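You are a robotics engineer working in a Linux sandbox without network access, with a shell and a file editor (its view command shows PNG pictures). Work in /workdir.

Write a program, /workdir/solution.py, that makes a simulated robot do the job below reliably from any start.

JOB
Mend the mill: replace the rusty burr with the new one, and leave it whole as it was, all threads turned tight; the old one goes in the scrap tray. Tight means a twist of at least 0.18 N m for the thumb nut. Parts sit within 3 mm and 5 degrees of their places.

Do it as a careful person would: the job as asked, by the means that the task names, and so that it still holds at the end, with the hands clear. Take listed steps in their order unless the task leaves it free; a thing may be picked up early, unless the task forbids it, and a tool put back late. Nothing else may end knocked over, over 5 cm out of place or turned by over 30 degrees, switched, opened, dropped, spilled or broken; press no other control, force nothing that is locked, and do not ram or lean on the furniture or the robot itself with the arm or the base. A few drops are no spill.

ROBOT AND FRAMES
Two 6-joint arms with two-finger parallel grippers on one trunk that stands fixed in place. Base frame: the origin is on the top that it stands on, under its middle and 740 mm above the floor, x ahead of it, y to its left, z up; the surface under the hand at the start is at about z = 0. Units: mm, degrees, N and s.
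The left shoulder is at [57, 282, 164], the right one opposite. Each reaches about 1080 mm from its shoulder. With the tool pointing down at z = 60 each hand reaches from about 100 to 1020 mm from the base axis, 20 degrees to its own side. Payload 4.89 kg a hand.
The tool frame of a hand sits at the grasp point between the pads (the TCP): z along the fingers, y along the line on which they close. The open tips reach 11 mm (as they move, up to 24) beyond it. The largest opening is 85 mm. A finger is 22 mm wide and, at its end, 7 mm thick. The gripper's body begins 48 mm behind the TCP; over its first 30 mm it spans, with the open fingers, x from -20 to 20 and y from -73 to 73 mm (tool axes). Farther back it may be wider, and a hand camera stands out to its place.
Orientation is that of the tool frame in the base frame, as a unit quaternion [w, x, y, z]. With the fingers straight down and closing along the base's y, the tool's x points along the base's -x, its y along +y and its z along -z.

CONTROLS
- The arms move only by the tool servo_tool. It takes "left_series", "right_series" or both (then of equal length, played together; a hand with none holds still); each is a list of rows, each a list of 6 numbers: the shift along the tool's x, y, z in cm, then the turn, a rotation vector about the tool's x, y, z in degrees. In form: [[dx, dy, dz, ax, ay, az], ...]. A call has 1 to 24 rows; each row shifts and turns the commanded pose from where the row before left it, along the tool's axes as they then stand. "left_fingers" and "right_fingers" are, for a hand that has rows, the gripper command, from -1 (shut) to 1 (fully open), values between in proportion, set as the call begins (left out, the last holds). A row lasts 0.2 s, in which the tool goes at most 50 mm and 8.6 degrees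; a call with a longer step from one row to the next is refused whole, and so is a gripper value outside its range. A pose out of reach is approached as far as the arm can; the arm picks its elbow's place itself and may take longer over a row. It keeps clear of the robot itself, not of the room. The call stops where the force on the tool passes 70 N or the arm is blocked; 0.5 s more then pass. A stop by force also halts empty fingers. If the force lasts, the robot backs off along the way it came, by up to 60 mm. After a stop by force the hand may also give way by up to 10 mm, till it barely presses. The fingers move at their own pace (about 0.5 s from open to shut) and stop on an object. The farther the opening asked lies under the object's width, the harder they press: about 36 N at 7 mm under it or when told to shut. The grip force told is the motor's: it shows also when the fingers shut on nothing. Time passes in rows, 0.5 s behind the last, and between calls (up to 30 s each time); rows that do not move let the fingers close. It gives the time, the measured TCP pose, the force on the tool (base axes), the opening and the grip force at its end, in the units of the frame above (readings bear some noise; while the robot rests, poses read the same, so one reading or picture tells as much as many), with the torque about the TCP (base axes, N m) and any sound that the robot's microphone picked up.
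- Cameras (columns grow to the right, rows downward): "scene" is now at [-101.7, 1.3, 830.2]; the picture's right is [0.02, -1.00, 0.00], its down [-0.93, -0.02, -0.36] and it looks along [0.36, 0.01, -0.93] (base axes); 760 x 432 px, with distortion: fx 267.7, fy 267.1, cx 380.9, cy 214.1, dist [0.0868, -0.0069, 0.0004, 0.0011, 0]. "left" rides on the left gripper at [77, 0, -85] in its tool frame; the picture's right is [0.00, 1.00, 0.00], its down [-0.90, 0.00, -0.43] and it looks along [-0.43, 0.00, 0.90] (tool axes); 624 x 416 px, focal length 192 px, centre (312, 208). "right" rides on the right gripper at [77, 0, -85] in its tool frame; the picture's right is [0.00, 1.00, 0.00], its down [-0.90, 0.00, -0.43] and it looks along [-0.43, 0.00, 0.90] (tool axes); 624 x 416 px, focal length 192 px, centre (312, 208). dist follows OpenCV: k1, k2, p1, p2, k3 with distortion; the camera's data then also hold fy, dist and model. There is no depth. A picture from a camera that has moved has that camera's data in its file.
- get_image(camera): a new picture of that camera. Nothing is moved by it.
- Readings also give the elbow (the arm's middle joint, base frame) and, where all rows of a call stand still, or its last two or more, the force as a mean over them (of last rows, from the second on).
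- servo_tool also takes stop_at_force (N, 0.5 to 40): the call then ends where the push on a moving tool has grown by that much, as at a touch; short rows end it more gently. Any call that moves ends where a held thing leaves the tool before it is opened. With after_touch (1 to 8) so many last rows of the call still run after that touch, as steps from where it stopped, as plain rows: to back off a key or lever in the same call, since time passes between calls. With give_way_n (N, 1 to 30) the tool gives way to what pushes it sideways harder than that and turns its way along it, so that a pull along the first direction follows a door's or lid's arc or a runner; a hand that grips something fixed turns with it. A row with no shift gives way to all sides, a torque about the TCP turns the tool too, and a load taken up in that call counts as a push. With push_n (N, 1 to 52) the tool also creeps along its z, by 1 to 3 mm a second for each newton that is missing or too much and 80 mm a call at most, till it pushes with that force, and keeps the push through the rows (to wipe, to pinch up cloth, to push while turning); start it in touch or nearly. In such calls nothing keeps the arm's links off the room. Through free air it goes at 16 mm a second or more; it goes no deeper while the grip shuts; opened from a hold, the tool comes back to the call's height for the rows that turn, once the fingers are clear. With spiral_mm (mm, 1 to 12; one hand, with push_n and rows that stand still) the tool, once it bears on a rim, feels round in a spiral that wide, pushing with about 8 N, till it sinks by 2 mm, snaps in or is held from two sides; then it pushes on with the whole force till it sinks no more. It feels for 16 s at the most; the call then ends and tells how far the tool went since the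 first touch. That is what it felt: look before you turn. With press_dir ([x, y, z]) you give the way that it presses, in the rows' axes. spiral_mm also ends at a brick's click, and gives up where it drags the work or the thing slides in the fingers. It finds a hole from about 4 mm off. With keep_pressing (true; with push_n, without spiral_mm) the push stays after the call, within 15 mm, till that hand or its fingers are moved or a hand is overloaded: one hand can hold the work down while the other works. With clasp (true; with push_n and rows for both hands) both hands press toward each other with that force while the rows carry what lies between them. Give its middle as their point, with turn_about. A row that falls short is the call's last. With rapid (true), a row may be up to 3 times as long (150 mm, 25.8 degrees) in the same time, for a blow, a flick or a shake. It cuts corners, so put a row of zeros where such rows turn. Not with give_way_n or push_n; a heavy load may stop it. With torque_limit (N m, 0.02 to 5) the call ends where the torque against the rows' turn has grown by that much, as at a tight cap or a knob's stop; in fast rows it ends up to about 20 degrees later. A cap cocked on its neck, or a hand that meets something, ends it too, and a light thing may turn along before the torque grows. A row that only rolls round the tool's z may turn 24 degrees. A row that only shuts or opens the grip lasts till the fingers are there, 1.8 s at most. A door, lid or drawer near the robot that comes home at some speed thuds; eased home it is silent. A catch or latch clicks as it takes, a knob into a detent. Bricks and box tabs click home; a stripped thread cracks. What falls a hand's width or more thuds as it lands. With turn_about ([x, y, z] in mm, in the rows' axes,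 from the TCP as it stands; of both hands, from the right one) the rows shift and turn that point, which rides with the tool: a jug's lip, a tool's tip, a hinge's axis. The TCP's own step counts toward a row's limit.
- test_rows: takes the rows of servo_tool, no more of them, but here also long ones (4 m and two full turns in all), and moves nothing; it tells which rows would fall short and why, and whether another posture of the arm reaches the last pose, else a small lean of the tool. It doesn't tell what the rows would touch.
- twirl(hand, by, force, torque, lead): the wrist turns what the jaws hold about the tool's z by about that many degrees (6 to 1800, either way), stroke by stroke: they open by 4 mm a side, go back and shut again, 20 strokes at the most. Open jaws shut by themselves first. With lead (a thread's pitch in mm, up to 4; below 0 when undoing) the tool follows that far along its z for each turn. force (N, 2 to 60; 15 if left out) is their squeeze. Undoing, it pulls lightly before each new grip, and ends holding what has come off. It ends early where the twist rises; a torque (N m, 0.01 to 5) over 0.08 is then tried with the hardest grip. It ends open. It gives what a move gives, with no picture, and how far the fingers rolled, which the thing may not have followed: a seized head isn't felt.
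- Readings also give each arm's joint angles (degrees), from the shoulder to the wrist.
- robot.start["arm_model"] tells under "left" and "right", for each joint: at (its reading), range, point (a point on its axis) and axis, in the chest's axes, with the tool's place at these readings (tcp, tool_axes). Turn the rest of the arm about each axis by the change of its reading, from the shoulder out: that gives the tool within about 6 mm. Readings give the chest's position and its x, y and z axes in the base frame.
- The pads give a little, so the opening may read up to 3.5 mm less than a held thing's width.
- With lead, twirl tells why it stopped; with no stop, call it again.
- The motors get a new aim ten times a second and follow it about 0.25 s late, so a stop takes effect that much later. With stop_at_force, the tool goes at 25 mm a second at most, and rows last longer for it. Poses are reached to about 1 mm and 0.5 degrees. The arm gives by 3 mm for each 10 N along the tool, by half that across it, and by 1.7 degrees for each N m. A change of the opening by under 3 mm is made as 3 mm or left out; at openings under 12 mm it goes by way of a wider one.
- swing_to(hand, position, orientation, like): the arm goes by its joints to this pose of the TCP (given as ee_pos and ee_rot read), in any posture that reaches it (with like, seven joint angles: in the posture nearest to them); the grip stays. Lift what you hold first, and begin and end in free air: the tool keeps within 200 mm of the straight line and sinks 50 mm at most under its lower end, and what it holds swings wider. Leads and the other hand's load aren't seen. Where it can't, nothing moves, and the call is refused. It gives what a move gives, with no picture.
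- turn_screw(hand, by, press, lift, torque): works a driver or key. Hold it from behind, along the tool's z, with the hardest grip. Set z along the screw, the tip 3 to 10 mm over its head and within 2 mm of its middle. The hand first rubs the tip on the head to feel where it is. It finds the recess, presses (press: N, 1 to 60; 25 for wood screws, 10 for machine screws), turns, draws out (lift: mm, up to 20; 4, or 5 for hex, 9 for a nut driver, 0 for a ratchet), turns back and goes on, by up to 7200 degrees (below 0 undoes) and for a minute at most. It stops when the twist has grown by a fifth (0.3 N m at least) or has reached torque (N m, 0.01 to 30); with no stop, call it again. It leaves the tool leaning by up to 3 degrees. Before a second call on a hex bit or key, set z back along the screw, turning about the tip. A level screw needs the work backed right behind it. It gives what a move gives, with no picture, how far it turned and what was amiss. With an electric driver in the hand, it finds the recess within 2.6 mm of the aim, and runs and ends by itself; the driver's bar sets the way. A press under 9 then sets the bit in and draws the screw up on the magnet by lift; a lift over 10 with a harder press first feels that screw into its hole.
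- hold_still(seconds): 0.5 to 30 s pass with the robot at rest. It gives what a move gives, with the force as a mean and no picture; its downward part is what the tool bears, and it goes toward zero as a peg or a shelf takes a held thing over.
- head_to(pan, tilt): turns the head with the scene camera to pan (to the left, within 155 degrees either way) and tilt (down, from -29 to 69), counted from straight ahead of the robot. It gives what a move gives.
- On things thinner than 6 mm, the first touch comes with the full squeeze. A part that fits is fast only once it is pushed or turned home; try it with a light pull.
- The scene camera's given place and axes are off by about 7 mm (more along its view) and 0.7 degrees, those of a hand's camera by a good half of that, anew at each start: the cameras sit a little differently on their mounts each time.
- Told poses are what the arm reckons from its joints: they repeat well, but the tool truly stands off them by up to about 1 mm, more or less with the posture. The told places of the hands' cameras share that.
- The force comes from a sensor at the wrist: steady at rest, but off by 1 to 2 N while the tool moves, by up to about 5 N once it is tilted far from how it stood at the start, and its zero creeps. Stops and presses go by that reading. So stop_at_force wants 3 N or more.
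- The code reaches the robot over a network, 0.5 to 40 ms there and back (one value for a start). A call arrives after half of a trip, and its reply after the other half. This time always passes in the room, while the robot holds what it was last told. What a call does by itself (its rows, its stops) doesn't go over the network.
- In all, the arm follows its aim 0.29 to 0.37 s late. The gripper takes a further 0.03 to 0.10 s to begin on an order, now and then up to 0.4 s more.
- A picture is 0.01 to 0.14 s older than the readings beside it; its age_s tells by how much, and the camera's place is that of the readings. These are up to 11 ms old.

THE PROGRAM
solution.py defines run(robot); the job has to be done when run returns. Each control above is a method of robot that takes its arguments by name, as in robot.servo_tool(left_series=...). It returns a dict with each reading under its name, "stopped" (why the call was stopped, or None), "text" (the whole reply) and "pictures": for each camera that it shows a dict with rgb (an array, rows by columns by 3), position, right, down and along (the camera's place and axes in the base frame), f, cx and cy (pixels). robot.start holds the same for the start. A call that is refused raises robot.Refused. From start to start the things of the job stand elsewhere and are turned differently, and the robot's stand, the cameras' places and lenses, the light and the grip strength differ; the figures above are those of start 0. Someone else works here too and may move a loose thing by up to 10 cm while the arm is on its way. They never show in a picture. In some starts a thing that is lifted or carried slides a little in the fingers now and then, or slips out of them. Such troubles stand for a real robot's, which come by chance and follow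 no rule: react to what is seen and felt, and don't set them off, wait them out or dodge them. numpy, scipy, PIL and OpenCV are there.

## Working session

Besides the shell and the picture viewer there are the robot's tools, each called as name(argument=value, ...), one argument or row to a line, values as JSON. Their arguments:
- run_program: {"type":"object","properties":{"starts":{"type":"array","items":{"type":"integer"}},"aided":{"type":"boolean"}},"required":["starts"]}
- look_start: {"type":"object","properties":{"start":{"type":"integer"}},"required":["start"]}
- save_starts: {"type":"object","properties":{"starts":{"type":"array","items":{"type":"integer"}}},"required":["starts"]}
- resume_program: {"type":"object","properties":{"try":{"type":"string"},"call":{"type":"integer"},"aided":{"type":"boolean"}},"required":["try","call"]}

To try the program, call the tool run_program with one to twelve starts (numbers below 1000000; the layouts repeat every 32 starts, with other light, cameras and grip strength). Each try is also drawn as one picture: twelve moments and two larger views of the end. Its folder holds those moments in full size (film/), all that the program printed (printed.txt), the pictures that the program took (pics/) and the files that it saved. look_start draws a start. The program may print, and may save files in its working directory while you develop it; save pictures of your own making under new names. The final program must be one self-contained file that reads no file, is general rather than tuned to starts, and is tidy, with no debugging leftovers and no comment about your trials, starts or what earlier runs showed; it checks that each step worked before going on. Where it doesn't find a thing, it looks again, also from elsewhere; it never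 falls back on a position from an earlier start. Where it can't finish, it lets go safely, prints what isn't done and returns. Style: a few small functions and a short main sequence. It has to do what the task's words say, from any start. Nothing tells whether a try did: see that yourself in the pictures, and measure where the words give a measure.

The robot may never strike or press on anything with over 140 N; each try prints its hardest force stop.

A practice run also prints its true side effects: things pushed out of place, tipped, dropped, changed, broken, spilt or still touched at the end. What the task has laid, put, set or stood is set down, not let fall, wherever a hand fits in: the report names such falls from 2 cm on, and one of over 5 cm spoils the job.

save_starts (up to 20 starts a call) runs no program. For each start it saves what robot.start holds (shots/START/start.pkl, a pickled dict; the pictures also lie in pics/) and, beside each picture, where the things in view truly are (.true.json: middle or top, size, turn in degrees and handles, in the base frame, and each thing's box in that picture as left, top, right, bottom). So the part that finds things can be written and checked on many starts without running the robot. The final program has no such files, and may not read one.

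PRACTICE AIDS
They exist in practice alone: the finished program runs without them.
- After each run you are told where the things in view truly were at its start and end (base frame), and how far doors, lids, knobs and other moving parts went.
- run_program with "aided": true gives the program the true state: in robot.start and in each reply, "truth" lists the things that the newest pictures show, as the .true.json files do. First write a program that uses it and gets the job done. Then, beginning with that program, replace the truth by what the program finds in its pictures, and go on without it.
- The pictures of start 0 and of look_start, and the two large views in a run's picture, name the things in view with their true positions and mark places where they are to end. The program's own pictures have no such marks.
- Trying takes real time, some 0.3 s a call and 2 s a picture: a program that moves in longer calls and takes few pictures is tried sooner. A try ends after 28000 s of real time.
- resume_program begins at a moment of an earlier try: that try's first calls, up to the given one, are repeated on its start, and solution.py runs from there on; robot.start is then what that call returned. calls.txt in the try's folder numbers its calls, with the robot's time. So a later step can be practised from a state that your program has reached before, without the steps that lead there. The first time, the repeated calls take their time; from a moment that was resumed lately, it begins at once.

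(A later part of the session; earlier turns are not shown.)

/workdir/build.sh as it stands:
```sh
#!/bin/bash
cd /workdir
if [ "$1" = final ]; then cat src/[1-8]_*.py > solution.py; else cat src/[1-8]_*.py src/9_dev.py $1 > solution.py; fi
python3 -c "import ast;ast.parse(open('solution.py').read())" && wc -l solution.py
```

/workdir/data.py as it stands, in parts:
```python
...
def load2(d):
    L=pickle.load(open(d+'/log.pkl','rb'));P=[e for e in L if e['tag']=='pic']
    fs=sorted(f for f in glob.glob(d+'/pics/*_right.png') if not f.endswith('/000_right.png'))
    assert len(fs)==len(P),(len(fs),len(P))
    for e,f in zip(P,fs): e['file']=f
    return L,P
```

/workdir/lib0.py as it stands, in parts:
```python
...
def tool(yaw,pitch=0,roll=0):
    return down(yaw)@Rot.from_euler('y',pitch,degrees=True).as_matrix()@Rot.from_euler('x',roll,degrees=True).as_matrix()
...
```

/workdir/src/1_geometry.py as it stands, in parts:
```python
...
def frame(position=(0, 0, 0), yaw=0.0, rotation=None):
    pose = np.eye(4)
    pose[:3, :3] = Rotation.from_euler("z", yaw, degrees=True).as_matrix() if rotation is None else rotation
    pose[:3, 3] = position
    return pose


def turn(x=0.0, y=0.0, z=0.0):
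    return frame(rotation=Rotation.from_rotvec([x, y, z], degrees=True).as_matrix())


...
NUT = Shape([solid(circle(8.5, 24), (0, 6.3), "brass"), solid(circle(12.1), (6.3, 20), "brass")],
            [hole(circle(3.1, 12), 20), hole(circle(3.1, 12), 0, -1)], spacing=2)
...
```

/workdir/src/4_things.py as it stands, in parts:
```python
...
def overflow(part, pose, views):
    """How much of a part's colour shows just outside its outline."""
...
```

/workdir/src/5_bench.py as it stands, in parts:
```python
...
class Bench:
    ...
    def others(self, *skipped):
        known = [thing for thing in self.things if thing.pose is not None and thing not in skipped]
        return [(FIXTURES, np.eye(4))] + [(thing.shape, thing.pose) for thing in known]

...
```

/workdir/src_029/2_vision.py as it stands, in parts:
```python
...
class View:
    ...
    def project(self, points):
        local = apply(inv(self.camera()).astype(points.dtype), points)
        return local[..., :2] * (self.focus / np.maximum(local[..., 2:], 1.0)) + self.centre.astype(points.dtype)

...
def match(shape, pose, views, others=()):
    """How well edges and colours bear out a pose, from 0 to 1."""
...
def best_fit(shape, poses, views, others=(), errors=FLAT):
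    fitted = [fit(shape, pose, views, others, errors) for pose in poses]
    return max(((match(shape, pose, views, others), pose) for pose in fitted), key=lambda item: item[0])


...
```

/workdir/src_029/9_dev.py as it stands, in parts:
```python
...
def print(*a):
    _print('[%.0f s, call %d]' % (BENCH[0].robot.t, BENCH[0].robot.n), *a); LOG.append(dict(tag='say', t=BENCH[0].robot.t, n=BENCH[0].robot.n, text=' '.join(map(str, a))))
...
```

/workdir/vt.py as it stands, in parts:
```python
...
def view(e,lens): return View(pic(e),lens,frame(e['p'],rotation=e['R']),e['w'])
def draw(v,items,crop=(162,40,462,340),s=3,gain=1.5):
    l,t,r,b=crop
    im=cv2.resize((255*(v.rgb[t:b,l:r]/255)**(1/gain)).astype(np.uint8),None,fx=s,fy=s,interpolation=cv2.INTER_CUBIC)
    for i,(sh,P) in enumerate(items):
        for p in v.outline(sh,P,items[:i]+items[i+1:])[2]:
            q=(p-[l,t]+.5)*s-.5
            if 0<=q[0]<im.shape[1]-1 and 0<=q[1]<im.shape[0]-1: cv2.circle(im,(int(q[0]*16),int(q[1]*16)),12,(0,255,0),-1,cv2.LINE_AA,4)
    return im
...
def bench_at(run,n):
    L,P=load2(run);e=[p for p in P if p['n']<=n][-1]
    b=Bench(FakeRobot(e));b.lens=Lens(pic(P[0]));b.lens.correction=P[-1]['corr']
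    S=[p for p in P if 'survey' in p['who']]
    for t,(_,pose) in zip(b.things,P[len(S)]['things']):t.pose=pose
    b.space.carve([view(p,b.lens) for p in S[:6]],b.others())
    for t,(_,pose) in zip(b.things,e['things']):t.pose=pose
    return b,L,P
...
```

```bash
cd /workdir && cat src/6_handling.py
```

```text
# ---------------------------------------------------------------- picking up and setting down

# A tool pose in a part's frame. If the part can't be fitted with it, rest is how it is set down and then is the
# grasp after that. slack is how far the width in the fingers may be off.
Grasp = namedtuple("Grasp", "pose cost rest then slack", defaults=(None, None, 3.5))


def leaning(tools):
    return np.degrees(np.arccos(np.clip(-tools[..., 2, 2], -1, 1)))


def wrist_can(tools):
    """Which tool poses lean little enough and keep the wrist's last joint off its ends."""
    outward = tools[:, :2, 3] - ARM_BASE
    plane = np.degrees(np.arctan2(outward[:, 1], outward[:, 0]) - np.arcsin(134 / np.maximum(norm(outward, axis=1), 135)))
    return (leaning(tools) < 58) & (np.abs(plane - [heading(tool) for tool in tools]) < 160)


def fitting_grasps(part):
    """Grasps with which a part can be fitted to the mill."""
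    for yaw in part.yaws:
        pose = downward((0, 0, part.grip_height), 180 + yaw)
        yield Grasp(pose, 0.03 * abs(heading(part.pose @ pose) - 70) + 0.3 * (part.period > 90) * abs((yaw + 90) % 180 - 90))


def righting_grasps(part):
    """Slanted grasps at a part's waist, to set it down upright or, failing that, on its side."""
    level = np.degrees(np.arctan2(part.pose[2, 1], part.pose[2, 0])) if part.period == 0 else 0
    tip = finger_reach(part.width)
    for yaw, slant in product(level + np.array(part.flips), np.outer((10, 20, 35, 45, 55, 70, 90, 110, 125, 135, 145), (1, -1)).flat):
        waist, rest = frame(part.waist, yaw), turn(z=-yaw)
        then = downward((0, 0, part.grip_height), yaw if part.period < 180 else 180)
        if abs(slant) > 60:
            rest, then = turn(y=-90 * np.sign(slant)) @ rest, waist @ turn(y=190 + 45 * np.sign(slant)) @ frame((0, 0, 5 - tip))
        rest, slanted = on_table(part, rest), waist @ turn(y=180 + slant)
        for bite, shift in product((12, 8, 5, 2.5), (0, 4, -4)):
            yield Grasp(slanted @ frame((shift, 0, bite - tip)), 0.2 * abs(slant) - 2 * bite + abs(shift), rest, then)


def rough_grasps(part, proper):
    """Grasps at any turn, good enough to carry a part that is hemmed in to a place with room for a proper one."""
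    tip, rest = finger_reach(part.width), on_table(part, part.pose)
    tools = rest @ [grasp.pose for grasp in proper]
    efforts = [effort(grasp, 60) for grasp in proper] + grounding(tools, part.opening) + 1000 * (leaning(tools) > 57)
    for yaw, lean in product(range(-75, 196, 15), (0, 20, -20, 35, -35, 50, -50)):
        slanted = inv(part.pose) @ downward(apply(part.pose, part.waist), yaw) @ turn(y=lean)
        for bite, shift in product((8, 4), (0, 5, -5)):
            cost = 50 + 0.3 * abs(lean) - 2 * bite + 2 * abs(shift)
            yield Grasp(slanted @ frame((shift, 0, bite - tip)), cost, rest, proper[efforts.argmin()].pose, 0.6 * part.width)


def effort(grasp, detour):
    return grasp.cost + (0 if grasp.rest is None else detour * (1 + tilt(grasp.rest) / 90 + (grasp.slack > 5)))


def grounding(tools, opening):
    balls = hand_balls(tools, opening)
    return 200 * np.maximum(balls[..., 3] - balls[..., 2], 0).sum(-1)


def charged(grasps, costs):
    """The grasps with more costs added, less those that then cost too much."""
    return [grasp._replace(cost=grasp.cost + cost) for grasp, cost in zip(grasps, costs) if grasp.cost + cost < 800]


def sound(part, grasps):
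    """Charges grasps for fouling the part on the way in, and the table as it is set down."""
    grasps = list(grasps)
    poses = np.array([grasp.pose for grasp in grasps])
    costs = grounding([np.eye(4) if grasp.rest is None else grasp.rest for grasp in grasps] @ poses, part.width)
    for back in (0, 6, 14, 24):
        fingers = placed_balls(poses @ frame((0, 0, -back)), finger_balls(part.opening))
        depth = fingers[..., 3] - part.shape.distance(fingers[..., :3])
        costs += (3 * np.maximum(depth + 1, 0) + 40 * np.maximum(depth - 0.5, 0)).sum(-1)
    return charged(grasps, costs)


def roomy(bench, part, grasps):
    """Charges grasps for how much the hand is hemmed in, and for misses at the same place."""
    tools = part.pose @ np.reshape([grasp.pose for grasp in grasps], (-1, 4, 4))
    grasps, tools = compress(grasps, wrist_can(tools)), tools[wrist_can(tools)]
    ways = (tools @ frame((0, 0, -25)), part.opening), (tools, part.opening), (tools, part.width)
    costs = 10 * sum(bench.crowding(hand_balls(*way), 2, part) for way in ways) + 0.3 * np.maximum(leaning(tools) - 45, 0)
    for missed in bench.missed:
        costs += 300 * (norm((tools - missed)[:, :3] * [1, 1, 1, 0.02], axis=(1, 2)) < 0.6)
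    return charged(grasps, costs)


def plan_grasp(bench, part):
    """The best grasp that the arm can reach."""
    if part.mounted:
        return min(fitting_grasps(part), key=lambda grasp: abs(heading(part.pose @ grasp.pose) - heading(bench.mill.pose) - 180))
    proper, refused = sound(part, chain(fitting_grasps(part), righting_grasps(part))), []
    grasps = roomy(bench, part, proper + sound(part, rough_grasps(part, proper)))
    for grasp in sorted(grasps, key=lambda grasp: effort(grasp, 500 if part.parked else 60)):
        if not any(np.allclose(grasp.pose[:3, :3], other) for other in refused):
            if bench.hand.reaches(part.pose @ grasp.pose):
                return grasp
            refused.append(grasp.pose[:3, :3])
    raise Failure(f"the {part.name} lies where the hand cannot grip it")


def miss(bench, tool, reason):
    bench.missed.append(tool)
    raise Mishap(reason)


def approach(bench, part):
    """Brings the open hand over the part, until a look from there shows it where it was expected. Gives the grasp."""
    for _ in range(6):
        grasp, expected = plan_grasp(bench, part), part.pose
        if not bench.travel(expected @ grasp.pose @ frame((0, 0, -60 if part.mounted else -45)), part.opening):
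            miss(bench, expected @ grasp.pose, f"the hand did not get to the {part.name}")
        if bench.hand.read("width") < part.opening - 3:
            bench.hand.grip(part.opening)
        view = bench.look()
        if part.mounted and not bench.track(bench.mill, [view]):
            bench.find_moved(bench.mill)
        elif not bench.track(part, [view]):
            bench.missed.append(expected @ grasp.pose)
            bench.find_loose(part)
        elif np.abs(offset(expected, part.pose)).max() < 3:
            return grasp
    raise Mishap(f"the {part.name} did not stay in place")


def take(bench, part, grasp):
    hand, goal = bench.hand, part.pose @ grasp.pose
    hand.move(goal @ frame((0, 0, -38)))
    hand.move(goal, step=5, stop_at_force=8)
    if norm(offset(hand.pose(), goal)[:3]) > 4:
        miss(bench, goal, f"the fingers met something on their way to the {part.name}")
    if abs(hand.grip(0) - part.width) > grasp.slack:
        miss(bench, goal, f"the fingers missed the {part.name}")
    closing = hand.pose()[:3, 1]
    part.pose = frame(closing * (closing @ (hand.pose() - goal)[:3, 3])) @ part.pose
    if tilt(part.pose) < 5:
        bench.track(part, [bench.look()], 2)
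    part.held, bench.missed = inv(hand.pose()) @ part.pose, []


def lift_off(bench, part):
    """Lifts the gripped part straight up, clear of what it sat on."""
    hand, threaded = bench.hand, norm(part.pose[:2, 3] - bench.mill.pose[:2, 3]) < 20
    hand.load, part.mounted = part, False
    if hand.move(lifted(hand.aim, max(170 - part.pose[2, 3], 15) if threaded else 15), step=5, stop_at_force=20):
        raise Mishap(f"the {part.name} is caught")


def release(bench, part):
    hand = bench.hand
    part.pose, hand.load = hand.pose() @ part.held, None
    hand.grip(part.opening)
    hand.move(hand.aim @ frame((0, 0, -45)), step=15)


def back_off(bench):
    """Puts down what is held, lets go, and draws the hand away."""
    hand, part = bench.hand, bench.hand.load
    if part:
        hand.load = None
        hand.move(lifted(hand.aim, -(hand.pose() @ part.held)[2, 3]), step=5, stop_at_force=5)
        release(bench, part)
    elif hand.aim[2, 3] < 200:
        if hand.read("width") > 5:
            hand.grip(min(hand.read("width") + 8, 85))
        hand.move(hand.aim @ frame((0, 0, -45)), step=15)


def plan_spot(bench, part, rest, then):
    """A pose on the table, near by and with room round it, in which to set the held part down and grasp it again."""
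    hand, grasp = bench.hand, inv(part.held)
    places = np.mgrid[105:410:15, -270:440:15, 10:11].reshape(3, -1).T
    places = places[np.abs(norm(places[:, :2] - ARM_BASE, axis=1) - 557) < 293]
    places = places[bench.crowding(np.c_[places, np.full(len(places), 6)][:, None], 20, part) == 0]
    rest = frame((*-apply(rest, part.shape.middle)[:2], 0)) @ rest
    spots = np.array([frame((x, y, 0), yaw - heading(rest @ grasp)) @ rest for x, y, _ in places for yaw in range(-60, 181, 30)])
    costs = np.array([0.2 * norm(offset(hand.aim, tool)[:2]) + 0.05 * abs(heading(tool) - heading(hand.aim)) for tool in spots @ grasp])
    costs[~wrist_can(spots @ then)] = np.inf
    for some in np.array_split(np.arange(len(spots)), 8):
        costs[some] += bench.crowding(bench.moving_balls(spots[some] @ grasp, part.opening), 28, part)
        costs[some] += 10 * bench.crowding(hand_balls(spots[some] @ then, part.opening), 6, part)
    for _ in range(40):
        spot = spots[costs.argmin()]
        if hand.reaches(spot @ grasp) and hand.reaches(spot @ then):
            return spot
        costs += 100 * (norm(spots[:, :2] - spot[:2], axis=(1, 2)) < 25)
    raise Failure(f"there is no room for the {part.name}")


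def set_down(bench, part, target):
    """Sets the held part down gently at a pose, and checks that it stays there."""
    hand, goal = bench.hand, target @ inv(part.held)
    if not bench.travel(lifted(goal, 18)):
        raise Mishap(f"the hand did not get to the place for the {part.name}")
    if not hand.move(lifted(goal, -5), step=4, stop_at_force=5):
        raise Mishap(f"the {part.name} did not touch down")
    release(bench, part)
    part.pose, part.parked = at_height(part.pose, target[2, 3]), True
    if not bench.track(part, [bench.look()]):
        raise Mishap(f"the {part.name} did not stay where it was put")


def park(bench, part):
    set_down(bench, part, plan_spot(bench, part, np.eye(4), inv(part.held)))


def fetch(bench, part):
    """Picks the part up so that it can be fitted, setting it upright first if it has to."""
    for _ in range(6):
        grasp = approach(bench, part)
        take(bench, part, grasp)
        if part in bench.nuts and min(norm((bench.mill.pose @ nut.seat - part.pose)[:3, 3]) for nut in bench.nuts) < 12:
            unscrew(bench, part)
        lift_off(bench, part)
        if grasp.rest is None:
            return
        set_down(bench, part, plan_spot(bench, part, grasp.rest, grasp.then))
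    raise Mishap(f"the {part.name} is not upright")


def bring(bench, part, finish):
    """Fetches a part and finishes with it, and begins again after a mishap."""
    for _ in range(9):
        try:
            fetch(bench, part)
            return finish(bench, part)
        except Mishap as mishap:
            print(f"Trying again: {mishap}.")
            back_off(bench)
            if not part.mounted:
                bench.find_loose(part)
    raise Failure(f"the {part.name} could not be handled")
```

```bash
cd /workdir && cat src/7_job.py src/9_dev.py; cat x2.py
```

```text
# ---------------------------------------------------------------- the job

STROKE = -80, 205
TIGHT = 0.27


def make_room(robot, hand):
    """Takes both hands away from the far side of the table, and raises the idle one."""
    idle = Hand(robot, "left")
    x, y, z = hand.aim[:3, 3]
    hand.move(downward((min(x, 290), y, max(z, 300)), 0))
    hand.move(STATIONS[1])
    x, y, z = idle.aim[:3, 3]
    idle.move(downward((min(x, 300), y, max(z, 400)), 0))
    idle.move(downward((230, 235, 620), 0))


def survey(bench):
    """Finds all things, and the error of the camera's mount."""
    hand, mill, views = bench.hand, bench.mill, []
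    make_room(bench.robot, hand)
    for station in STATIONS[:2]:
        hand.move(station)
        views.append(bench.look())
    bench.find_stack([(bench.hopper, 100), (mill, 0)], views)
    rough = nearest_alike(bench.hopper.pose, frame(yaw=-90), 180)
    close, apparent = [], []
    for yaw, height in ((20, 240), (120, 215), (200, 240), (heading(rough) + 180, 215)):
        hand.move(downward((*rough[:2, 3], height), yaw))
        close.append(bench.look())
        starts = sweep(HOPPER, [spun(rough, angle) for angle in range(-12, 13, 3)], close[-1:], [], 20, 1.5)
        apparent.append(at_height(best_fit(HOPPER, starts[:2], close[-1:])[1], 0))
    mill.pose = calibrate(bench.lens, [(BODY, np.eye(4)), (HOPPER, bench.hopper.seat), (CRANK, frame((0, 0, 147.4)) @ turn(y=3))]
                          + [(NUT, nut.seat) for nut in bench.nuts], close, apparent)
    mill.pose = nearest_alike(mill.pose, frame(yaw=-90), 180)
    for part in (bench.hopper, bench.rusty, *bench.nuts):
        part.pose, part.mounted = mill.pose @ part.seat, True
    turned = [mill.pose @ bench.crank.seat @ turn(z=angle) @ turn(y=3) for angle in range(0, 360, 3)]
    score, pose = best_fit(CRANK, sweep(CRANK, turned, close, bench.others(), 2, 1)[:2], close, bench.others())
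    if score < SURE or not bench.track(bench.hopper, close):
        raise Failure("the mill does not look as expected")
    bench.crank.seat = bench.crank.seat @ turn(z=heading(pose) - heading(mill.pose))
    bench.crank.pose, bench.shaft.pose = pose, at_height(mill.pose @ bench.crank.seat, 0)
    bench.crank.mounted = bench.shaft.mounted = True
    bench.find_stack([(bench.block, 0), (bench.new, 20)], views + close)
    bench.find_stack([(bench.tray, 0)], views + close)
    bench.space.carve(views + close, bench.others())


def regrip(hand, nut, yaw, height):
    """Takes a new grip on a nut that is on its stud, and gives the twist that the empty hand reads."""
    hand.grip(36)
    hand.play(roll(yaw - heading(hand.aim)) + rise(np.clip(height, 104, 110) + nut.grip_height - hand.aim[2, 3]) + STILL)
    slack = hand.read("moment")[2]
    if abs(hand.grip(0) - nut.width) > 3.5:
        raise Mishap("the thumb nut is not on its stud")
    return slack


def unscrew(bench, nut):
    """Turns the gripped nut off its stud, until a light pull lifts it."""
    hand, (low, high), height = bench.hand, STROKE, nut.pose[2, 3]
    for _ in range(14):
        regrip(hand, nut, low, height)
        before, height = hand.read("mean force")[2], height + (high - low) / 360
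        hand.play(roll(high - low))
        if height > 110.1:
            hand.play(rise(4) + STILL * 3)
            if hand.read("mean force")[2] - before > -4:
                nut.pose = frame((*hand.pose()[:2, 3], 110 + 4), heading(hand.aim) + 180)
                nut.held = inv(hand.pose()) @ nut.pose
                return
    raise Failure("a thumb nut does not come off")


def tighten(hand, nut):
    """Turns the nut on in small steps, and tells whether it got tight."""
    slack = regrip(hand, nut, 150, 104)
    for _ in range(30):
        hand.play(roll(-4) + STILL)
        if hand.read("moment")[2] - slack > TIGHT:
            return True
    return False


def screw_on(bench, nut):
    """Turns the nut down its stud until the twist rises at the end of the thread, and then tight."""
    hand, (low, high), height = bench.hand, STROKE, 110
    hand.load = None
    for _ in range(16):
        regrip(hand, nut, high, height)
        stopped = hand.play(roll(low - high), torque_limit=0.1)
        height -= (high - heading(hand.aim)) / 360
        if stopped and height < 104.6 and tighten(hand, nut):
            return
    raise Mishap("the thumb nut does not get tight")


def measure_hold(bench, part, view):
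    """The pose of the part in the hand, where it may have slid down or turned since it was gripped."""
    expected, others = view.tool @ part.held, bench.others(part)
    turns = (0, -4, 4, -8, 8) if part.period > 90 else (0,)
    starts = [lifted(spun(expected, angle), -slide) for slide in (0, 2, 4, 7, 10) for angle in turns]
    starts.sort(key=lambda start: -match(part.shape, start, [view], others))
    score, pose = best_fit(part.shape, starts[:4], [view], others, HELD)
    return inv(view.tool) @ pose if score > 0.25 else part.held


def seat_pose(bench, part):
    """Where the part has to go, turned the way that suits the hand best."""
    seat = bench.mill.pose @ part.seat
    if part is bench.crank:
        seat[:2, 3] = bench.shaft.pose[:2, 3]
    return nearest_alike(seat, downward((0, 0, 0), heading(bench.mill.pose) + 180) @ part.held, part.period)


def hover(bench, part, height):
    """Holds the part over its seat, and gives the tool pose that seats it, going by a new picture."""
    hand = bench.hand
    for _ in range(4):
        expected = seat_pose(bench, part) @ inv(part.held)
        if norm(offset(hand.aim, expected)[:2]) > 8:
            bench.travel(lifted(expected, height))
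        elif hand.move(lifted(expected, height), step=5, stop_at_force=part.force):
            return expected
        view = bench.look()
        if not bench.track(bench.mill, [view]):
            bench.find_moved(bench.mill)
            continue
        part.held = measure_hold(bench, part, view)
        goal = seat_pose(bench, part) @ inv(part.held)
        if np.abs(offset(hand.pose(), goal)[[0, 1, 5]]).max() < 2.5:
            return goal
        hand.move(at_height(goal, hand.aim[2, 3]))
    raise Mishap(f"the {part.name} cannot be lined up")


def insert(bench, part):
    """Lowers the held part onto its seat, feeling for it where it catches."""
    hand, extra = bench.hand, 6 if part in bench.nuts else 0
    if norm(part.seat[:2, 3]) < 20 and part.seat[2, 3] + part.entry < 166:
        hand.move(at_height(hover(bench, part, 172 - part.seat[2, 3]), hand.aim[2, 3]))
    for _ in range(3):
        goal = lifted(hover(bench, part, part.entry + extra + 4), extra)
        hand.move(at_height(goal, hand.aim[2, 3]))
        hand.move(at_height(hand.aim, goal[2, 3] - 6), step=4, stop_at_force=part.force)
        for feeling in ({}, {"spiral_mm": 3}):
            if hand.pose()[2, 3] - goal[2, 3] > 2:
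                hand.play(STILL * 2, push_n=part.force + 2, **feeling)
        if hand.pose()[2, 3] - goal[2, 3] < 2:
            return
        hand.move(at_height(hand.aim, goal[2, 3] + part.entry + 4), step=10)
    park(bench, part)
    raise Mishap(f"the {part.name} did not go home")


def check_seated(bench, part):
    """Checks by sight that the part sits at its place on the mill."""
    part.pose, part.mounted = nearest_alike(bench.mill.pose @ part.seat, part.pose, part.period), True
    views = [bench.look()]
    if not bench.track(bench.mill, views):
        views = look_from_both_sides(bench, 210)
    seat = part.pose
    if not bench.track(part, views, 4) or norm(offset(seat, part.pose)[:2]) > 3 or abs(offset(seat, part.pose)[5]) > 7:
        part.mounted = False
        raise Mishap(f"the {part.name} does not sit right")


def fit_part(bench, part):
    insert(bench, part)
    if part in bench.nuts:
        screw_on(bench, part)
    release(bench, part)
    check_seated(bench, part)


def look_from_both_sides(bench, height):
    for _ in range(3):
        views = []
        for side in (-70, 70):
            yaw = np.clip(heading(bench.mill.pose) + 180 + side, -60, 190)
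            bench.travel(downward((*bench.mill.pose[:2, 3], height), yaw), 64)
            views.append(bench.look())
        if bench.track(bench.mill, views):
            return views
        bench.find_moved(bench.mill)
    raise Failure("the mill does not stay in place")


def align_shaft(bench):
    """Turns the shaft by its flats so that the crank will point the way it did."""
    hand, shaft = bench.hand, bench.shaft
    for _ in range(4):
        views, others = look_from_both_sides(bench, 195), bench.others(shaft)
        wanted = at_height(bench.mill.pose @ bench.crank.seat, 0)
        starts = sweep(SHAFT, [spun(wanted, angle) for angle in range(-30, 30, 6)], views, others, 3, 0.5)
        shaft.pose = nearest_alike(best_fit(SHAFT, starts[:4], views, others)[1], wanted, 60)
        error = offset(shaft.pose, wanted)[5]
        if abs(error) < 2:
            return
        flats = nearest_alike(shaft.pose, frame(yaw=-100), 60) @ downward((0, 0, 177), 180)
        bench.travel(lifted(flats, 18), 24)
        if not hand.move(flats, step=5, stop_at_force=8):
            hand.grip(0)
            hand.move(spun(flats, error))
            hand.grip(24)
        hand.move(lifted(hand.aim, 18))


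def level_crank(bench):
    """The crank has play on the shaft and droops when let go. Pressed down at its hub, it comes up again."""
    hand = bench.hand
    hub = frame((*bench.shaft.pose[:2, 3], 164.2), heading(bench.mill.pose @ bench.crank.seat))
    touch = hub @ turn(y=2) @ downward((0, 0, finger_reach(0)), 180)
    if bench.travel(lifted(touch, 14)) and hand.grip(0) < 2:
        hand.move(lifted(touch, -4), step=2, stop_at_force=3)
        hand.bear(np.array([0, 0, 6]))
        hand.play([[0.06, 0, 0, 0, 0, 0]] * 3 + STILL * 3)
        hand.play(rise(0.17) * 20)
        hand.move(lifted(touch, 20), step=10)


def fit_crank(bench, crank):
    hand = bench.hand
    insert(bench, crank)
    hand.move(spun(hand.aim, offset(hand.pose() @ crank.held, bench.mill.pose @ crank.seat)[5]))
    release(bench, crank)
    for limit in (3.8, 3.8, 4, 4.3, 4.6):
        level_crank(bench)
        views, seat = look_from_both_sides(bench, 210), bench.mill.pose @ crank.seat
        starts = [lifted(seat, z) @ turn(z=yaw) @ turn(y=droop) for z in (0, 1.5) for yaw in (-3, 0, 3) for droop in (2, 4.5)]
        score, crank.pose = best_fit(CRANK, starts, views, bench.others(crank), (2, 2, 2, 5, 5, 5))
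        error = offset(seat, crank.pose)
        crank.mounted = score > SURE and norm(error[:3]) < 4 and tilt(crank.pose) < 7
        if not crank.mounted:
            raise Mishap("the crank does not sit right")
        if norm(error[3:]) < limit:
            return
    raise Mishap("the crank hangs askew")


def discard(bench, burr):
    """Sets the burr down in the middle of the scrap tray."""
    tray = bench.tray
    for _ in range(3):
        target = nearest_alike(lifted(tray.pose, 4), downward((0, 0, 0), 150) @ burr.held, 90)
        bench.travel(lifted(target @ inv(burr.held), 80))
        expected = tray.pose
        if not bench.track(tray, [bench.look()], 36):
            bench.find_moved(tray)
        elif norm(offset(expected, tray.pose)[:2]) < 6:
            return set_down(bench, burr, target)
    raise Mishap("the scrap tray did not stay in place")


def scrap(bench):
    """Puts the rusty burr in the tray. Should it slip into a corner there, out of the fingers' reach, it may stay."""
    burr = bench.rusty
    try:
        bring(bench, burr, discard)
    except Failure:
        if burr.pose is None or (np.abs(apply(inv(bench.tray.pose) @ burr.pose, burr.waist)) > (48, 38, 30)).any():
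            raise


def run(robot):
    bench = Bench(robot)
    steps = [("finding the things", survey),
             ("taking off the crank", bring, bench.crank, park),
             *[("taking off a thumb nut", bring, nut, park) for nut in bench.nuts],
             ("taking off the hopper", bring, bench.hopper, park),
             ("putting the rusty burr in the scrap tray", scrap),
             ("fitting the new burr", bring, bench.new, fit_part),
             ("fitting the hopper", bring, bench.hopper, fit_part),
             *[("tightening a thumb nut", bring, nut, fit_part) for nut in bench.nuts],
             ("turning the shaft back", align_shaft),
             ("fitting the crank", bring, bench.crank, fit_crank)]
    try:
        while steps:
            _, action, *arguments = steps[0]
            action(bench, *arguments)
            steps.pop(0)
        print("The mill is mended.")
    except (Failure, Mishap, robot.Refused) as trouble:
        print(f"Stopped: {trouble}. Not done: {', '.join(step[0] for step in steps)}.")
        back_off(bench)
    bench.hand.move(at_height(bench.hand.aim, 300))


# ---- development logging
import pickle, time, traceback, sys
LOG = []
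def _caller():
    f = sys._getframe(2); names = []
    while f and len(names) < 3:
        if not f.f_code.co_name.startswith(('_', '<')): names.append(f.f_code.co_name)
        f = f.f_back
    return '<'.join(names)
class Spy:
    def __init__(s, robot): s.r = robot; s.start = robot.start; s.Refused = robot.Refused; s.t = 0; s.n = 0
    def get_image(s, **k):
        r = s.r.get_image(**k); s.n += 1
        LOG.append(dict(tag='pic', n=s.n, who=_caller(), t=s.t, pic={a: b for a, b in r['pictures']['right'].items() if a != 'rgb'}, truth=r.get('truth'),
                        p=BENCH[0].hand.pose()[:3, 3], R=BENCH[0].hand.pose()[:3, :3], w=float(BENCH[0].hand.read('width')),
                        things=[(t.name, None if t.pose is None else t.pose.copy()) for t in BENCH[0].things], corr=BENCH[0].lens and BENCH[0].lens.correction))
        return r
    def test_rows(s, **k):
        r = s.r.test_rows(**k); s.n += 1
        if 'every row' not in r['text']: LOG.append(dict(tag='test', n=s.n, t=s.t, text=r['text']))
        return r
    def servo_tool(s, **k):
        r = s.r.servo_tool(**k); s.n += 1; s.t = r['t']
        ex = [l for l in r['text'].split('\n') if not l.startswith(('t:', 'left_', 'right_', 'chest', 'head pan', 'right joints', 'left joints'))]
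        P = frame(r['right_ee_pos'], rotation=Rotation.from_quat(np.roll(r['right_ee_rot'], -1)).as_matrix())
        LOG.append(dict(tag='move', n=s.n, who=_caller(), t=r['t'], p=P[:3, 3], yaw=heading(P), lean=float(leaning(P)), F=r['right_force'], M=r['right_moment'], w=r['right_width'], ex=ex,
                        opt={a: b for a, b in k.items() if 'series' not in a}))
        return r
BENCH = []
_init, _best_fit, _run, _print = Bench.__init__, best_fit, run, print
def _bench_init(s, robot): _init(s, robot); BENCH[:] = [s]
Bench.__init__ = _bench_init
def best_fit(shape, poses, views, others=(), errors=FLAT):
    out = _best_fit(shape, poses, views, others, errors)
    name = [t.name for t in BENCH[0].things if t.shape is shape][0]
    LOG.append(dict(tag='fit', who=_caller(), name=name, score=out[0], pose=out[1], start=poses[0], t=BENCH[0].robot.t, n=BENCH[0].robot.n))
    return out
def print(*a):
    _print('[%.0f s, call %d]' % (BENCH[0].robot.t, BENCH[0].robot.n), *a); LOG.append(dict(tag='say', t=BENCH[0].robot.t, n=BENCH[0].robot.n, text=' '.join(map(str, a))))
def run(robot):
    try: _run(Spy(robot))
    except Exception: _print(traceback.format_exc()[-900:])
    finally: pickle.dump(LOG, open('log.pkl', 'wb'))
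_play=Hand.play;_seen={};_rng=[]
def play(self,rows,opening=None,**options):
    if not _rng:_rng.append(np.random.default_rng(int(abs(self.robot.start['right_ee_pos'][1])*10)+SEED))
    r=_rng[0];part=self.load
    if part and not options and len(rows)>=4 and np.abs(np.array(rows)[:,:2]).sum()>3:
        f=sys._getframe();fin=None
        while f:
            if f.f_code.co_name=='bring':fin=f.f_locals['finish'].__name__
            f=f.f_back
        key=(id(part),fin)
        if key not in _seen:
            _seen[key]=1
            if r.random()<CHANCE:
                k=r.integers(1,len(rows)-1);self.load=None
                _play(self,rows[:k],opening);_play(self,rows[k:k+1],85);print('DROP',part.name,self.aim[:3,3].round());self.load=part
                return _play(self,STILL*2,0)
    return _play(self,rows,opening,**options)
Hand.play=play;SEED=1;CHANCE=0.55
```

```bash
cd /workdir && cat fl.py; echo ------; cat u3.py; echo -----; cat pk.py; echo ----; cat sy.py; echo ----; cat ck.py; ls runs | tail -30
```

```text
# replays every find_loose of the given runs on the logged pictures
from vt import *
class Out(Exception):pass
def LOST(L,i):
    p=[x for x in L[i:] if x['tag']=='pic'][:1];q=[x for x in L[:i] if x['tag']=='pic'][-1:];m=[x for x in L[i+1:] if x['tag']=='move' and p and x['n']<p[0]['n'] and 'grip' in x['who']]
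    return p and not m and 'look_around' in p[0]['who'] and any(a is None for _,a in p[0]['things'])
def rv(b,views,place):
    for t in b.things:
        if t.pose is not None and not t.mounted and norm(t.pose[:2,3]-place[:2])<100+t.shape.radius:
            p=t.pose;b.track(t,views,36)
            if abs(offset(p,t.pose)).max()>2.5:print("     moved",t.name,t.pose[:3,3].round(),offset(p,t.pose).round()[[0,1,5]])
    return views
for r in sys.argv[1:]:
    L,P=load2(r)
    for i,e in enumerate(L):
        if e['tag']=='move' and 'grip' in e['who'] and e['who'].endswith(('grip','find_loose')) and (i>1) and LOST(L,i):
            pics=[]
            for x in L[i:]:
                if x['tag']=='pic':
                    if 'look_around<' not in x['who']:break
                    pics.append(x)
            b,_,_=bench_at(r,pics[0]['n'])
            part=[t for t in b.things if t.pose is None][0]
            f=[x for x in L[i:] if x['tag']=='fit' and x['who'].startswith(('find_loose','sightings'))][0];part.pose=f['start']
            it=iter(range(0,len(pics)-2,3));used=[]
            def la(place,h):
                k=next(it,None)
                if k is None:raise Out()
                used.append(k);return [view(p,b.lens) for p in pics[k:k+3]]
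            b.look_around=lambda *a:rv(b,la(*a),a[0]);b.travel=lambda *a:0;b.hand.grip=lambda *a:0
            sc=[];_f=fit_lying
            def fit_lying(*a):
                o=_f(*a);sc.append('%.2f'%o[0]);return o
            t0=time.time();nm={'crank':'mill crank','hopper':'red hopper'}.get(part.name,part.name)
            try:b.find_loose(part);c=apply(part.pose,np.array(CEN[nm],float))
            except (Out,Failure):c=None
            fit_lying=_f
            T=[t for p in pics if p['truth'] for t in true(p,nm)]
            t=min(T,key=lambda t:norm(t['centre']-c)) if T and c is not None else (T[0] if T else None)
            print(r[5:],pics[0]['n'],part.name,len(pics),sc,'NOT FOUND' if c is None else '%s t%.0f'%(c.round(),tilt(part.pose)),'true',t and (t['centre'],t['tilt']),'%.0fs'%(time.time()-t0),flush=True)
------
from vt import *
for a in sys.argv[1:]:
    r,n=a.split(':');r='runs/'+r;n=int(n)
    b,L,P=bench_at(r,n);e=[p for p in P if p['n']<=n][-1]
    f=[x for x in L if x['tag']=='fit' and x['n']==e['n']][-1]
    part=min([t for t in b.things if t.name==f['name']],key=lambda t:norm(t.pose[:3,3]-f['pose'][:3,3]));part.pose=f['pose']
    t0=time.time()
    try:g=plan_grasp(b,part)
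    except Failure as x:print(a,x);continue
    T=part.pose@g.pose
    print(a,part.name,'cost %.0f'%g.cost,'rough' if g.slack>4 else '','rest',g.rest is not None and round(tilt(g.rest)),T[:3,3].round(),'lean %.0f yaw %.0f'%(leaning(T),heading(T)),'%.1fs'%(time.time()-t0))
    if g.rest is not None:
        part.held=inv(g.pose);b.hand.load=part;b.hand.aim=T
        part.pose=plan_spot(b,part,g.rest,g.then);b.hand.load=None;part.parked=True
        g=plan_grasp(b,part);T=part.pose@g.pose
        print('      next','cost %.0f'%g.cost,'rough' if g.slack>4 else '','rest',g.rest is not None and round(tilt(g.rest)),T[:3,3].round(),'lean %.0f yaw %.0f'%(leaning(T),heading(T)),'%.1fs'%(time.time()-t0))
-----
from vt import *
runs={}
for r in sorted(glob.glob('runs/02[357]_start*')):runs[int(r.split('start')[1])]=r
def gaps(b,part,tool):
    B=b.moving_balls(tool[None],part.opening)[0]
    k=np.min([sh.distance(apply(inv(p),B[:,:3])) for sh,p in b.others(part)],0)-B[:,3];s=b.space.distance(B[:,:3])-B[:,3]
    return '%d/%d(%d)'%(k.min(),s.min(),s.argmin())
for n in sorted(runs)[int(sys.argv[1])::2]:
    L,P=load2(runs[n]);S=[p for p in P if 'survey' in p['who']]
    b,_,_=bench_at(runs[n],P[len(S)]['n']);out=[]
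    for part in (b.crank,*b.nuts,b.hopper):
        part.mounted=True;g,_=plan_grasp(b,part);part.mounted=False;part.held=inv(g);b.hand.load=part;b.hand.aim=lifted(part.pose@g,30)
        sp=plan_spot(b,part,np.eye(4),g);out.append('%s (%d,%d) %s'%(part.name[-3:],*(sp@g)[:2,3],gaps(b,part,sp@g)));part.pose=sp;b.hand.load=None
    print(n,*out,flush=True)
----
import pickle,sys,numpy as np
exec(open('/workdir/src/1_geometry.py').read())
for a in sys.argv[1:]:
    r,a,b=a.split(':');a,b=int(a),int(b);print('==',r)
    L=pickle.load(open('runs/'+r+'/log.pkl','rb'));P=[];tests=0
    for e in L:
        if e['tag']=='pic':P.append(e)
        if not a<=e['n']<=b:continue
        if e['tag']=='test':tests+=1;continue
        if tests:print('    ',tests,'refused');tests=0
        if e['tag']=='fit':
            moved=e['who'].startswith('track<look_around') and abs(offset(e['start'],e['pose'])).max()>3
            if moved or e['who'].startswith(('track<approach','track<set_down','fit_lying')):
                nm={'crank':'mill crank','hopper':'red hopper','mill':'mill body','block':'maple block'}.get(e['name'],e['name'])
                T=[t for p in P[-3:] if moved or p is P[-1] or 'lying' in e['who'] for t in p['truth'] or [] if t['name']==nm and 'centre' in t]
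                t=min(T,key=lambda t:norm(t['centre']-e['pose'][:3,3])) if T else None
                print(e['n'],e['who'][:14],e['name'],'%.2f'%e['score'],e['pose'][:3,3].round(),'t%d'%round(tilt(e['pose'])),'true',t and (np.int32(t['centre']),t['tilt']))
        if e['tag']=='say':print(e['n'],e['text'][:80])
----
from vt import *
for r in sys.argv[1:]:
    L=pickle.load(open(r+'/log.pkl','rb'));out=[]
    for i,e in enumerate(L):
        if e['tag']=='fit' and 'fit_crank' in e['who'] and 'track' not in e['who']:
            pc=[x for x in L[:i] if x['tag']=='pic'][-1]
            if not pc['truth']:out.append('%.1f'%tilt(e['pose']));continue
            t=true(pc,'mill crank')[0];m=true(pc,'mill body')[0];mill=pc['things'][0][1]
            out.append('%.1f/%d(y%.1f/%d)'%(tilt(e['pose']),t['tilt'],heading(e['pose'])-heading(mill),t['yaw']-m['yaw']))
    print(r[-7:],*out)
027_start27
027_start29
027_start30
027_start31
028_start0
028_start10
028_start13
028_start17
028_start19
028_start21
028_start23
028_start24
028_start28
028_start3
028_start6
028_start8
029_start0
029_start10
029_start13
029_start17
029_start19
029_start21
029_start23
029_start24
029_start28
029_start3
029_start6
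029_start8
030_start0
030_start13
```

```bash
cd /workdir && cat vt.py; ./build.sh; (timeout 560 python3 fl.py runs/029_start10 runs/029_start21 > fl_a.txt 2>&1 &); timeout 560 python3 fl.py runs/029_start24 runs/029_start8 > fl_b.txt 2>&1; cat fl_a.txt fl_b.txt
```

```text
import pickle,glob,time,sys
exec(''.join(open(f).read() for f in sorted(glob.glob('/workdir/src/[1-8]_*.py'))))
from data import load,load2,pic,rgb,true,sheet
SH={'mill body':BODY,'red hopper':HOPPER,'thumb nut':NUT,'new burr':burr_shape('steel'),'rusty burr':burr_shape('rust'),'mill crank':CRANK,'maple block':BLOCK,'scrap tray':TRAY,'cone shaft':SHAFT}
CEN={'cone shaft':(0,0,112.5),'mill body':(0,0,57.5),'red hopper':(0,0,21),'thumb nut':(0,0,10),'new burr':(0,0,11),'rusty burr':(0,0,11),'mill crank':(37.5,0,18),'maple block':(0,0,10),'scrap tray':(0,0,14)}
def tpose(t):
    R=frame(yaw=t['yaw'])@turn(y=t['tilt'] if t['name']=='mill crank' and t['tilt']<6 else 0)
    P=frame(t['centre'])@R@frame(-np.array(CEN[t['name']],float))
    if t['tilt']==0:P[2,3]=t['foot_top_z'][0]
    if t['name']=='cone shaft':P[2,3]=0
    return P
def view(e,lens): return View(pic(e),lens,frame(e['p'],rotation=e['R']),e['w'])
def draw(v,items,crop=(162,40,462,340),s=3,gain=1.5):
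    l,t,r,b=crop
    im=cv2.resize((255*(v.rgb[t:b,l:r]/255)**(1/gain)).astype(np.uint8),None,fx=s,fy=s,interpolation=cv2.INTER_CUBIC)
    for i,(sh,P) in enumerate(items):
        for p in v.outline(sh,P,items[:i]+items[i+1:])[2]:
            q=(p-[l,t]+.5)*s-.5
            if 0<=q[0]<im.shape[1]-1 and 0<=q[1]<im.shape[0]-1: cv2.circle(im,(int(q[0]*16),int(q[1]*16)),12,(0,255,0),-1,cv2.LINE_AA,4)
    return im
np.set_printoptions(suppress=True,linewidth=200)
class FakeRobot:
    def __init__(s,e): s.start={'right_ee_pos':e['p'],'right_ee_rot':np.roll(Rotation.from_matrix(e['R']).as_quat(),1),'right_width':e['w'],'right_force':[0,0,0]}
    def test_rows(s,**k): return {'text':'every row'}
def bench_at(run,n):
    L,P=load2(run);e=[p for p in P if p['n']<=n][-1]
    b=Bench(FakeRobot(e));b.lens=Lens(pic(P[0]));b.lens.correction=P[-1]['corr']
    S=[p for p in P if 'survey' in p['who']]
    for t,(_,pose) in zip(b.things,P[len(S)]['things']):t.pose=pose
    b.space.carve([view(p,b.lens) for p in S[:6]],b.others())
    for t,(_,pose) in zip(b.things,e['things']):t.pose=pose
    return b,L,P
def space_pic(b,s=6):
    h=(b.space.field<0).sum(2)*CELL
    im=cv2.applyColorMap(np.clip(h*255/290,0,255).astype(np.uint8)[::-1,::-1],cv2.COLORMAP_JET)[...,::-1]
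    im=cv2.resize(im,None,fx=s,fy=s,interpolation=cv2.INTER_NEAREST)
    for sh,p in b.others():
        for q in apply(p,sh.sparse): cv2.circle(im,(int((516-q[1])/CELL*s),int((556-q[0])/CELL*s)),1,(255,255,255),-1)
    return im
1445 solution.py
029_start10 133 thumb nut 6 [] [451. 301.  12.] t87 true ([453.0, 300.0, 13.0], 90) 21s
     moved hopper [180.  80. 100.] [-3. -0.  2.]
029_start10 198 thumb nut 6 [] [246. -39.  10.] t0 true ([247.0, -38.0, 10.0], 0) 27s
029_start24 34 crank 6 [] [280.  68.  14.] t78 true ([281.0, 68.0, 14.0], 75) 69s
     moved shaft [168.  29.   0.] [ 0. -1. 17.]
029_start24 131 thumb nut 6 [] [170. -99.  12.] t90 true ([170.0, -99.0, 13.0], 90) 27s
029_start24 259 thumb nut 6 [] [172. 203.  10.] t180 true ([173.0, 203.0, 10.0], 180) 25s
     moved scrap tray [269. 225.  -0.] [4. 3. 1.]
029_start24 352 hopper 33 [] [212. 168.  45.] t19 true ([213.0, 168.0, 44.0], 18) 101s
029_start8 34 crank 6 [] [ 13. 189.  18.] t0 true ([14.0, 189.0, 18.0], 0) 62s
029_start8 181 thumb nut 39 [] [377. 207.  10.] t0 true ([376.0, 207.0, 10.0], 180) 28s
029_start8 293 thumb nut 9 [] [376. 207.  10.] t180 true ([376.0, 207.0, 10.0], 180) 27s
     moved shaft [272. 157.   0.] [ 1.  0. 12.]
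     moved mill [271. 154.   0.] [-0. -3. -1.]
029_start8 336 thumb nut 6 [] [365. 349.  12.] t90 true ([365.0, 348.0, 13.0], 90) 24s
029_start8 371 thumb nut 6 [] [378. 328.  12.] t63 true ([378.0, 328.0, 12.0], 61) 22s
029_start8 458 rusty burr 6 [] [272. 157.  89.] t0 true ([272.0, 157.0, 89.0], 0) 32s
```

```bash
cd /workdir && sleep 60; cat fl_a.txt; ps aux | grep fl.py | head -3; python3 sy.py 029_start8:175:300
```

```text
029_start10 133 thumb nut 6 [] [451. 301.  12.] t87 true ([453.0, 300.0, 13.0], 90) 21s
     moved hopper [180.  80. 100.] [-3. -0.  2.]
029_start10 198 thumb nut 6 [] [246. -39.  10.] t0 true ([247.0, -38.0, 10.0], 0) 27s
agent     8329  0.0  0.0   4320  2620 ?        S    17:51   0:00 grep fl.py
== 029_start8
177 Trying again: the thumb nut slipped out of the fingers.
196 fit_lying<sigh thumb nut 0.39 [377. 207.  -0.] t0 true (array([376, 207,  10], dtype=int32), 180)
205 fit_lying<sigh thumb nut 0.14 [282. 145. 170.] t120 true (array([376, 207,  10], dtype=int32), 180)
212 fit_lying<sigh thumb nut 0.56 [272. 155. 135.] t120 true (array([376, 207,  10], dtype=int32), 180)
227 fit_lying<sigh thumb nut 0.55 [267. 159. 138.] t150 true (array([376, 207,  10], dtype=int32), 180)
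234 fit_lying<sigh thumb nut 0.69 [285.  -1.   0.] t0 true (array([285,  -1,  10], dtype=int32), 0)
249 fit_lying<sigh thumb nut 0.55 [275. 153. 126.] t62 true (array([376, 207,  10], dtype=int32), 180)
256 fit_lying<sigh thumb nut 0.68 [285.  -0.   0.] t0 true (array([285,  -1,  10], dtype=int32), 0)
270 fit_lying<sigh thumb nut 0.31 [384. 208.  22.] t132 true (array([376, 207,  10], dtype=int32), 180)
279 fit_lying<sigh thumb nut 0.50 [376. 207.  -0.] t0 true (array([376, 207,  10], dtype=int32), 180)
284 track<approach thumb nut 0.57 [377. 207.  -0.] t0 true (array([376, 207,  10], dtype=int32), 180)
286 Trying again: the fingers met something on their way to the thumb nut.
```

```bash
cd /workdir && (timeout 3000 python3 fl.py runs/029_start21 runs/029_start10 > fl_a.txt 2>&1 &) ; cat > nf.py <<'E'
from vt import *
from PIL import Image
r='runs/029_start8'
L,P=load2(r)
b,_,_=bench_at(r,196)
ps=[p for p in P if p['n']<=196][-3:]
V=[view(p,b.lens) for p in ps]
part=[t for t in b.things if t.pose is None][0]
ims=[]
for P0 in (frame((376.5,207,0)),frame((376.5,207,20))@turn(y=180)):
    s,p=best_fit(NUT,[P0],V,b.others())
    print(s,p[:3,3],overflow(part,p,V),[round(match(NUT,p,[v],b.others()),2) for v in V],[v.tool[:3,3].round() for v in V])
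    row=[]
    for v in V:
        c=v.project(np.array([[376.5,207,10]]))[0].astype(int)
        row.append(draw(v,[(NUT,p)],(c[0]-30,c[1]-30,c[0]+30,c[1]+30),6))
    ims.append(np.hstack(row))
Image.fromarray(np.vstack(ims)).save('pics/n1.png')
E
python3 nf.py
```

```text
0.3753425674912694 [376.95384845 206.87812581  -0.00026264] 0.0 [np.float64(0.31), np.float64(0.31), np.float64(0.45)] [array([375., 208., 141.]), array([377., 208., 172.]), array([376., 208., 172.])]
0.4294932751304503 [376.20868453 207.38903203  20.00008773] 0.0 [np.float64(0.41), np.float64(0.43), np.float64(0.41)] [array([375., 208., 141.]), array([377., 208., 172.]), array([376., 208., 172.])]
```

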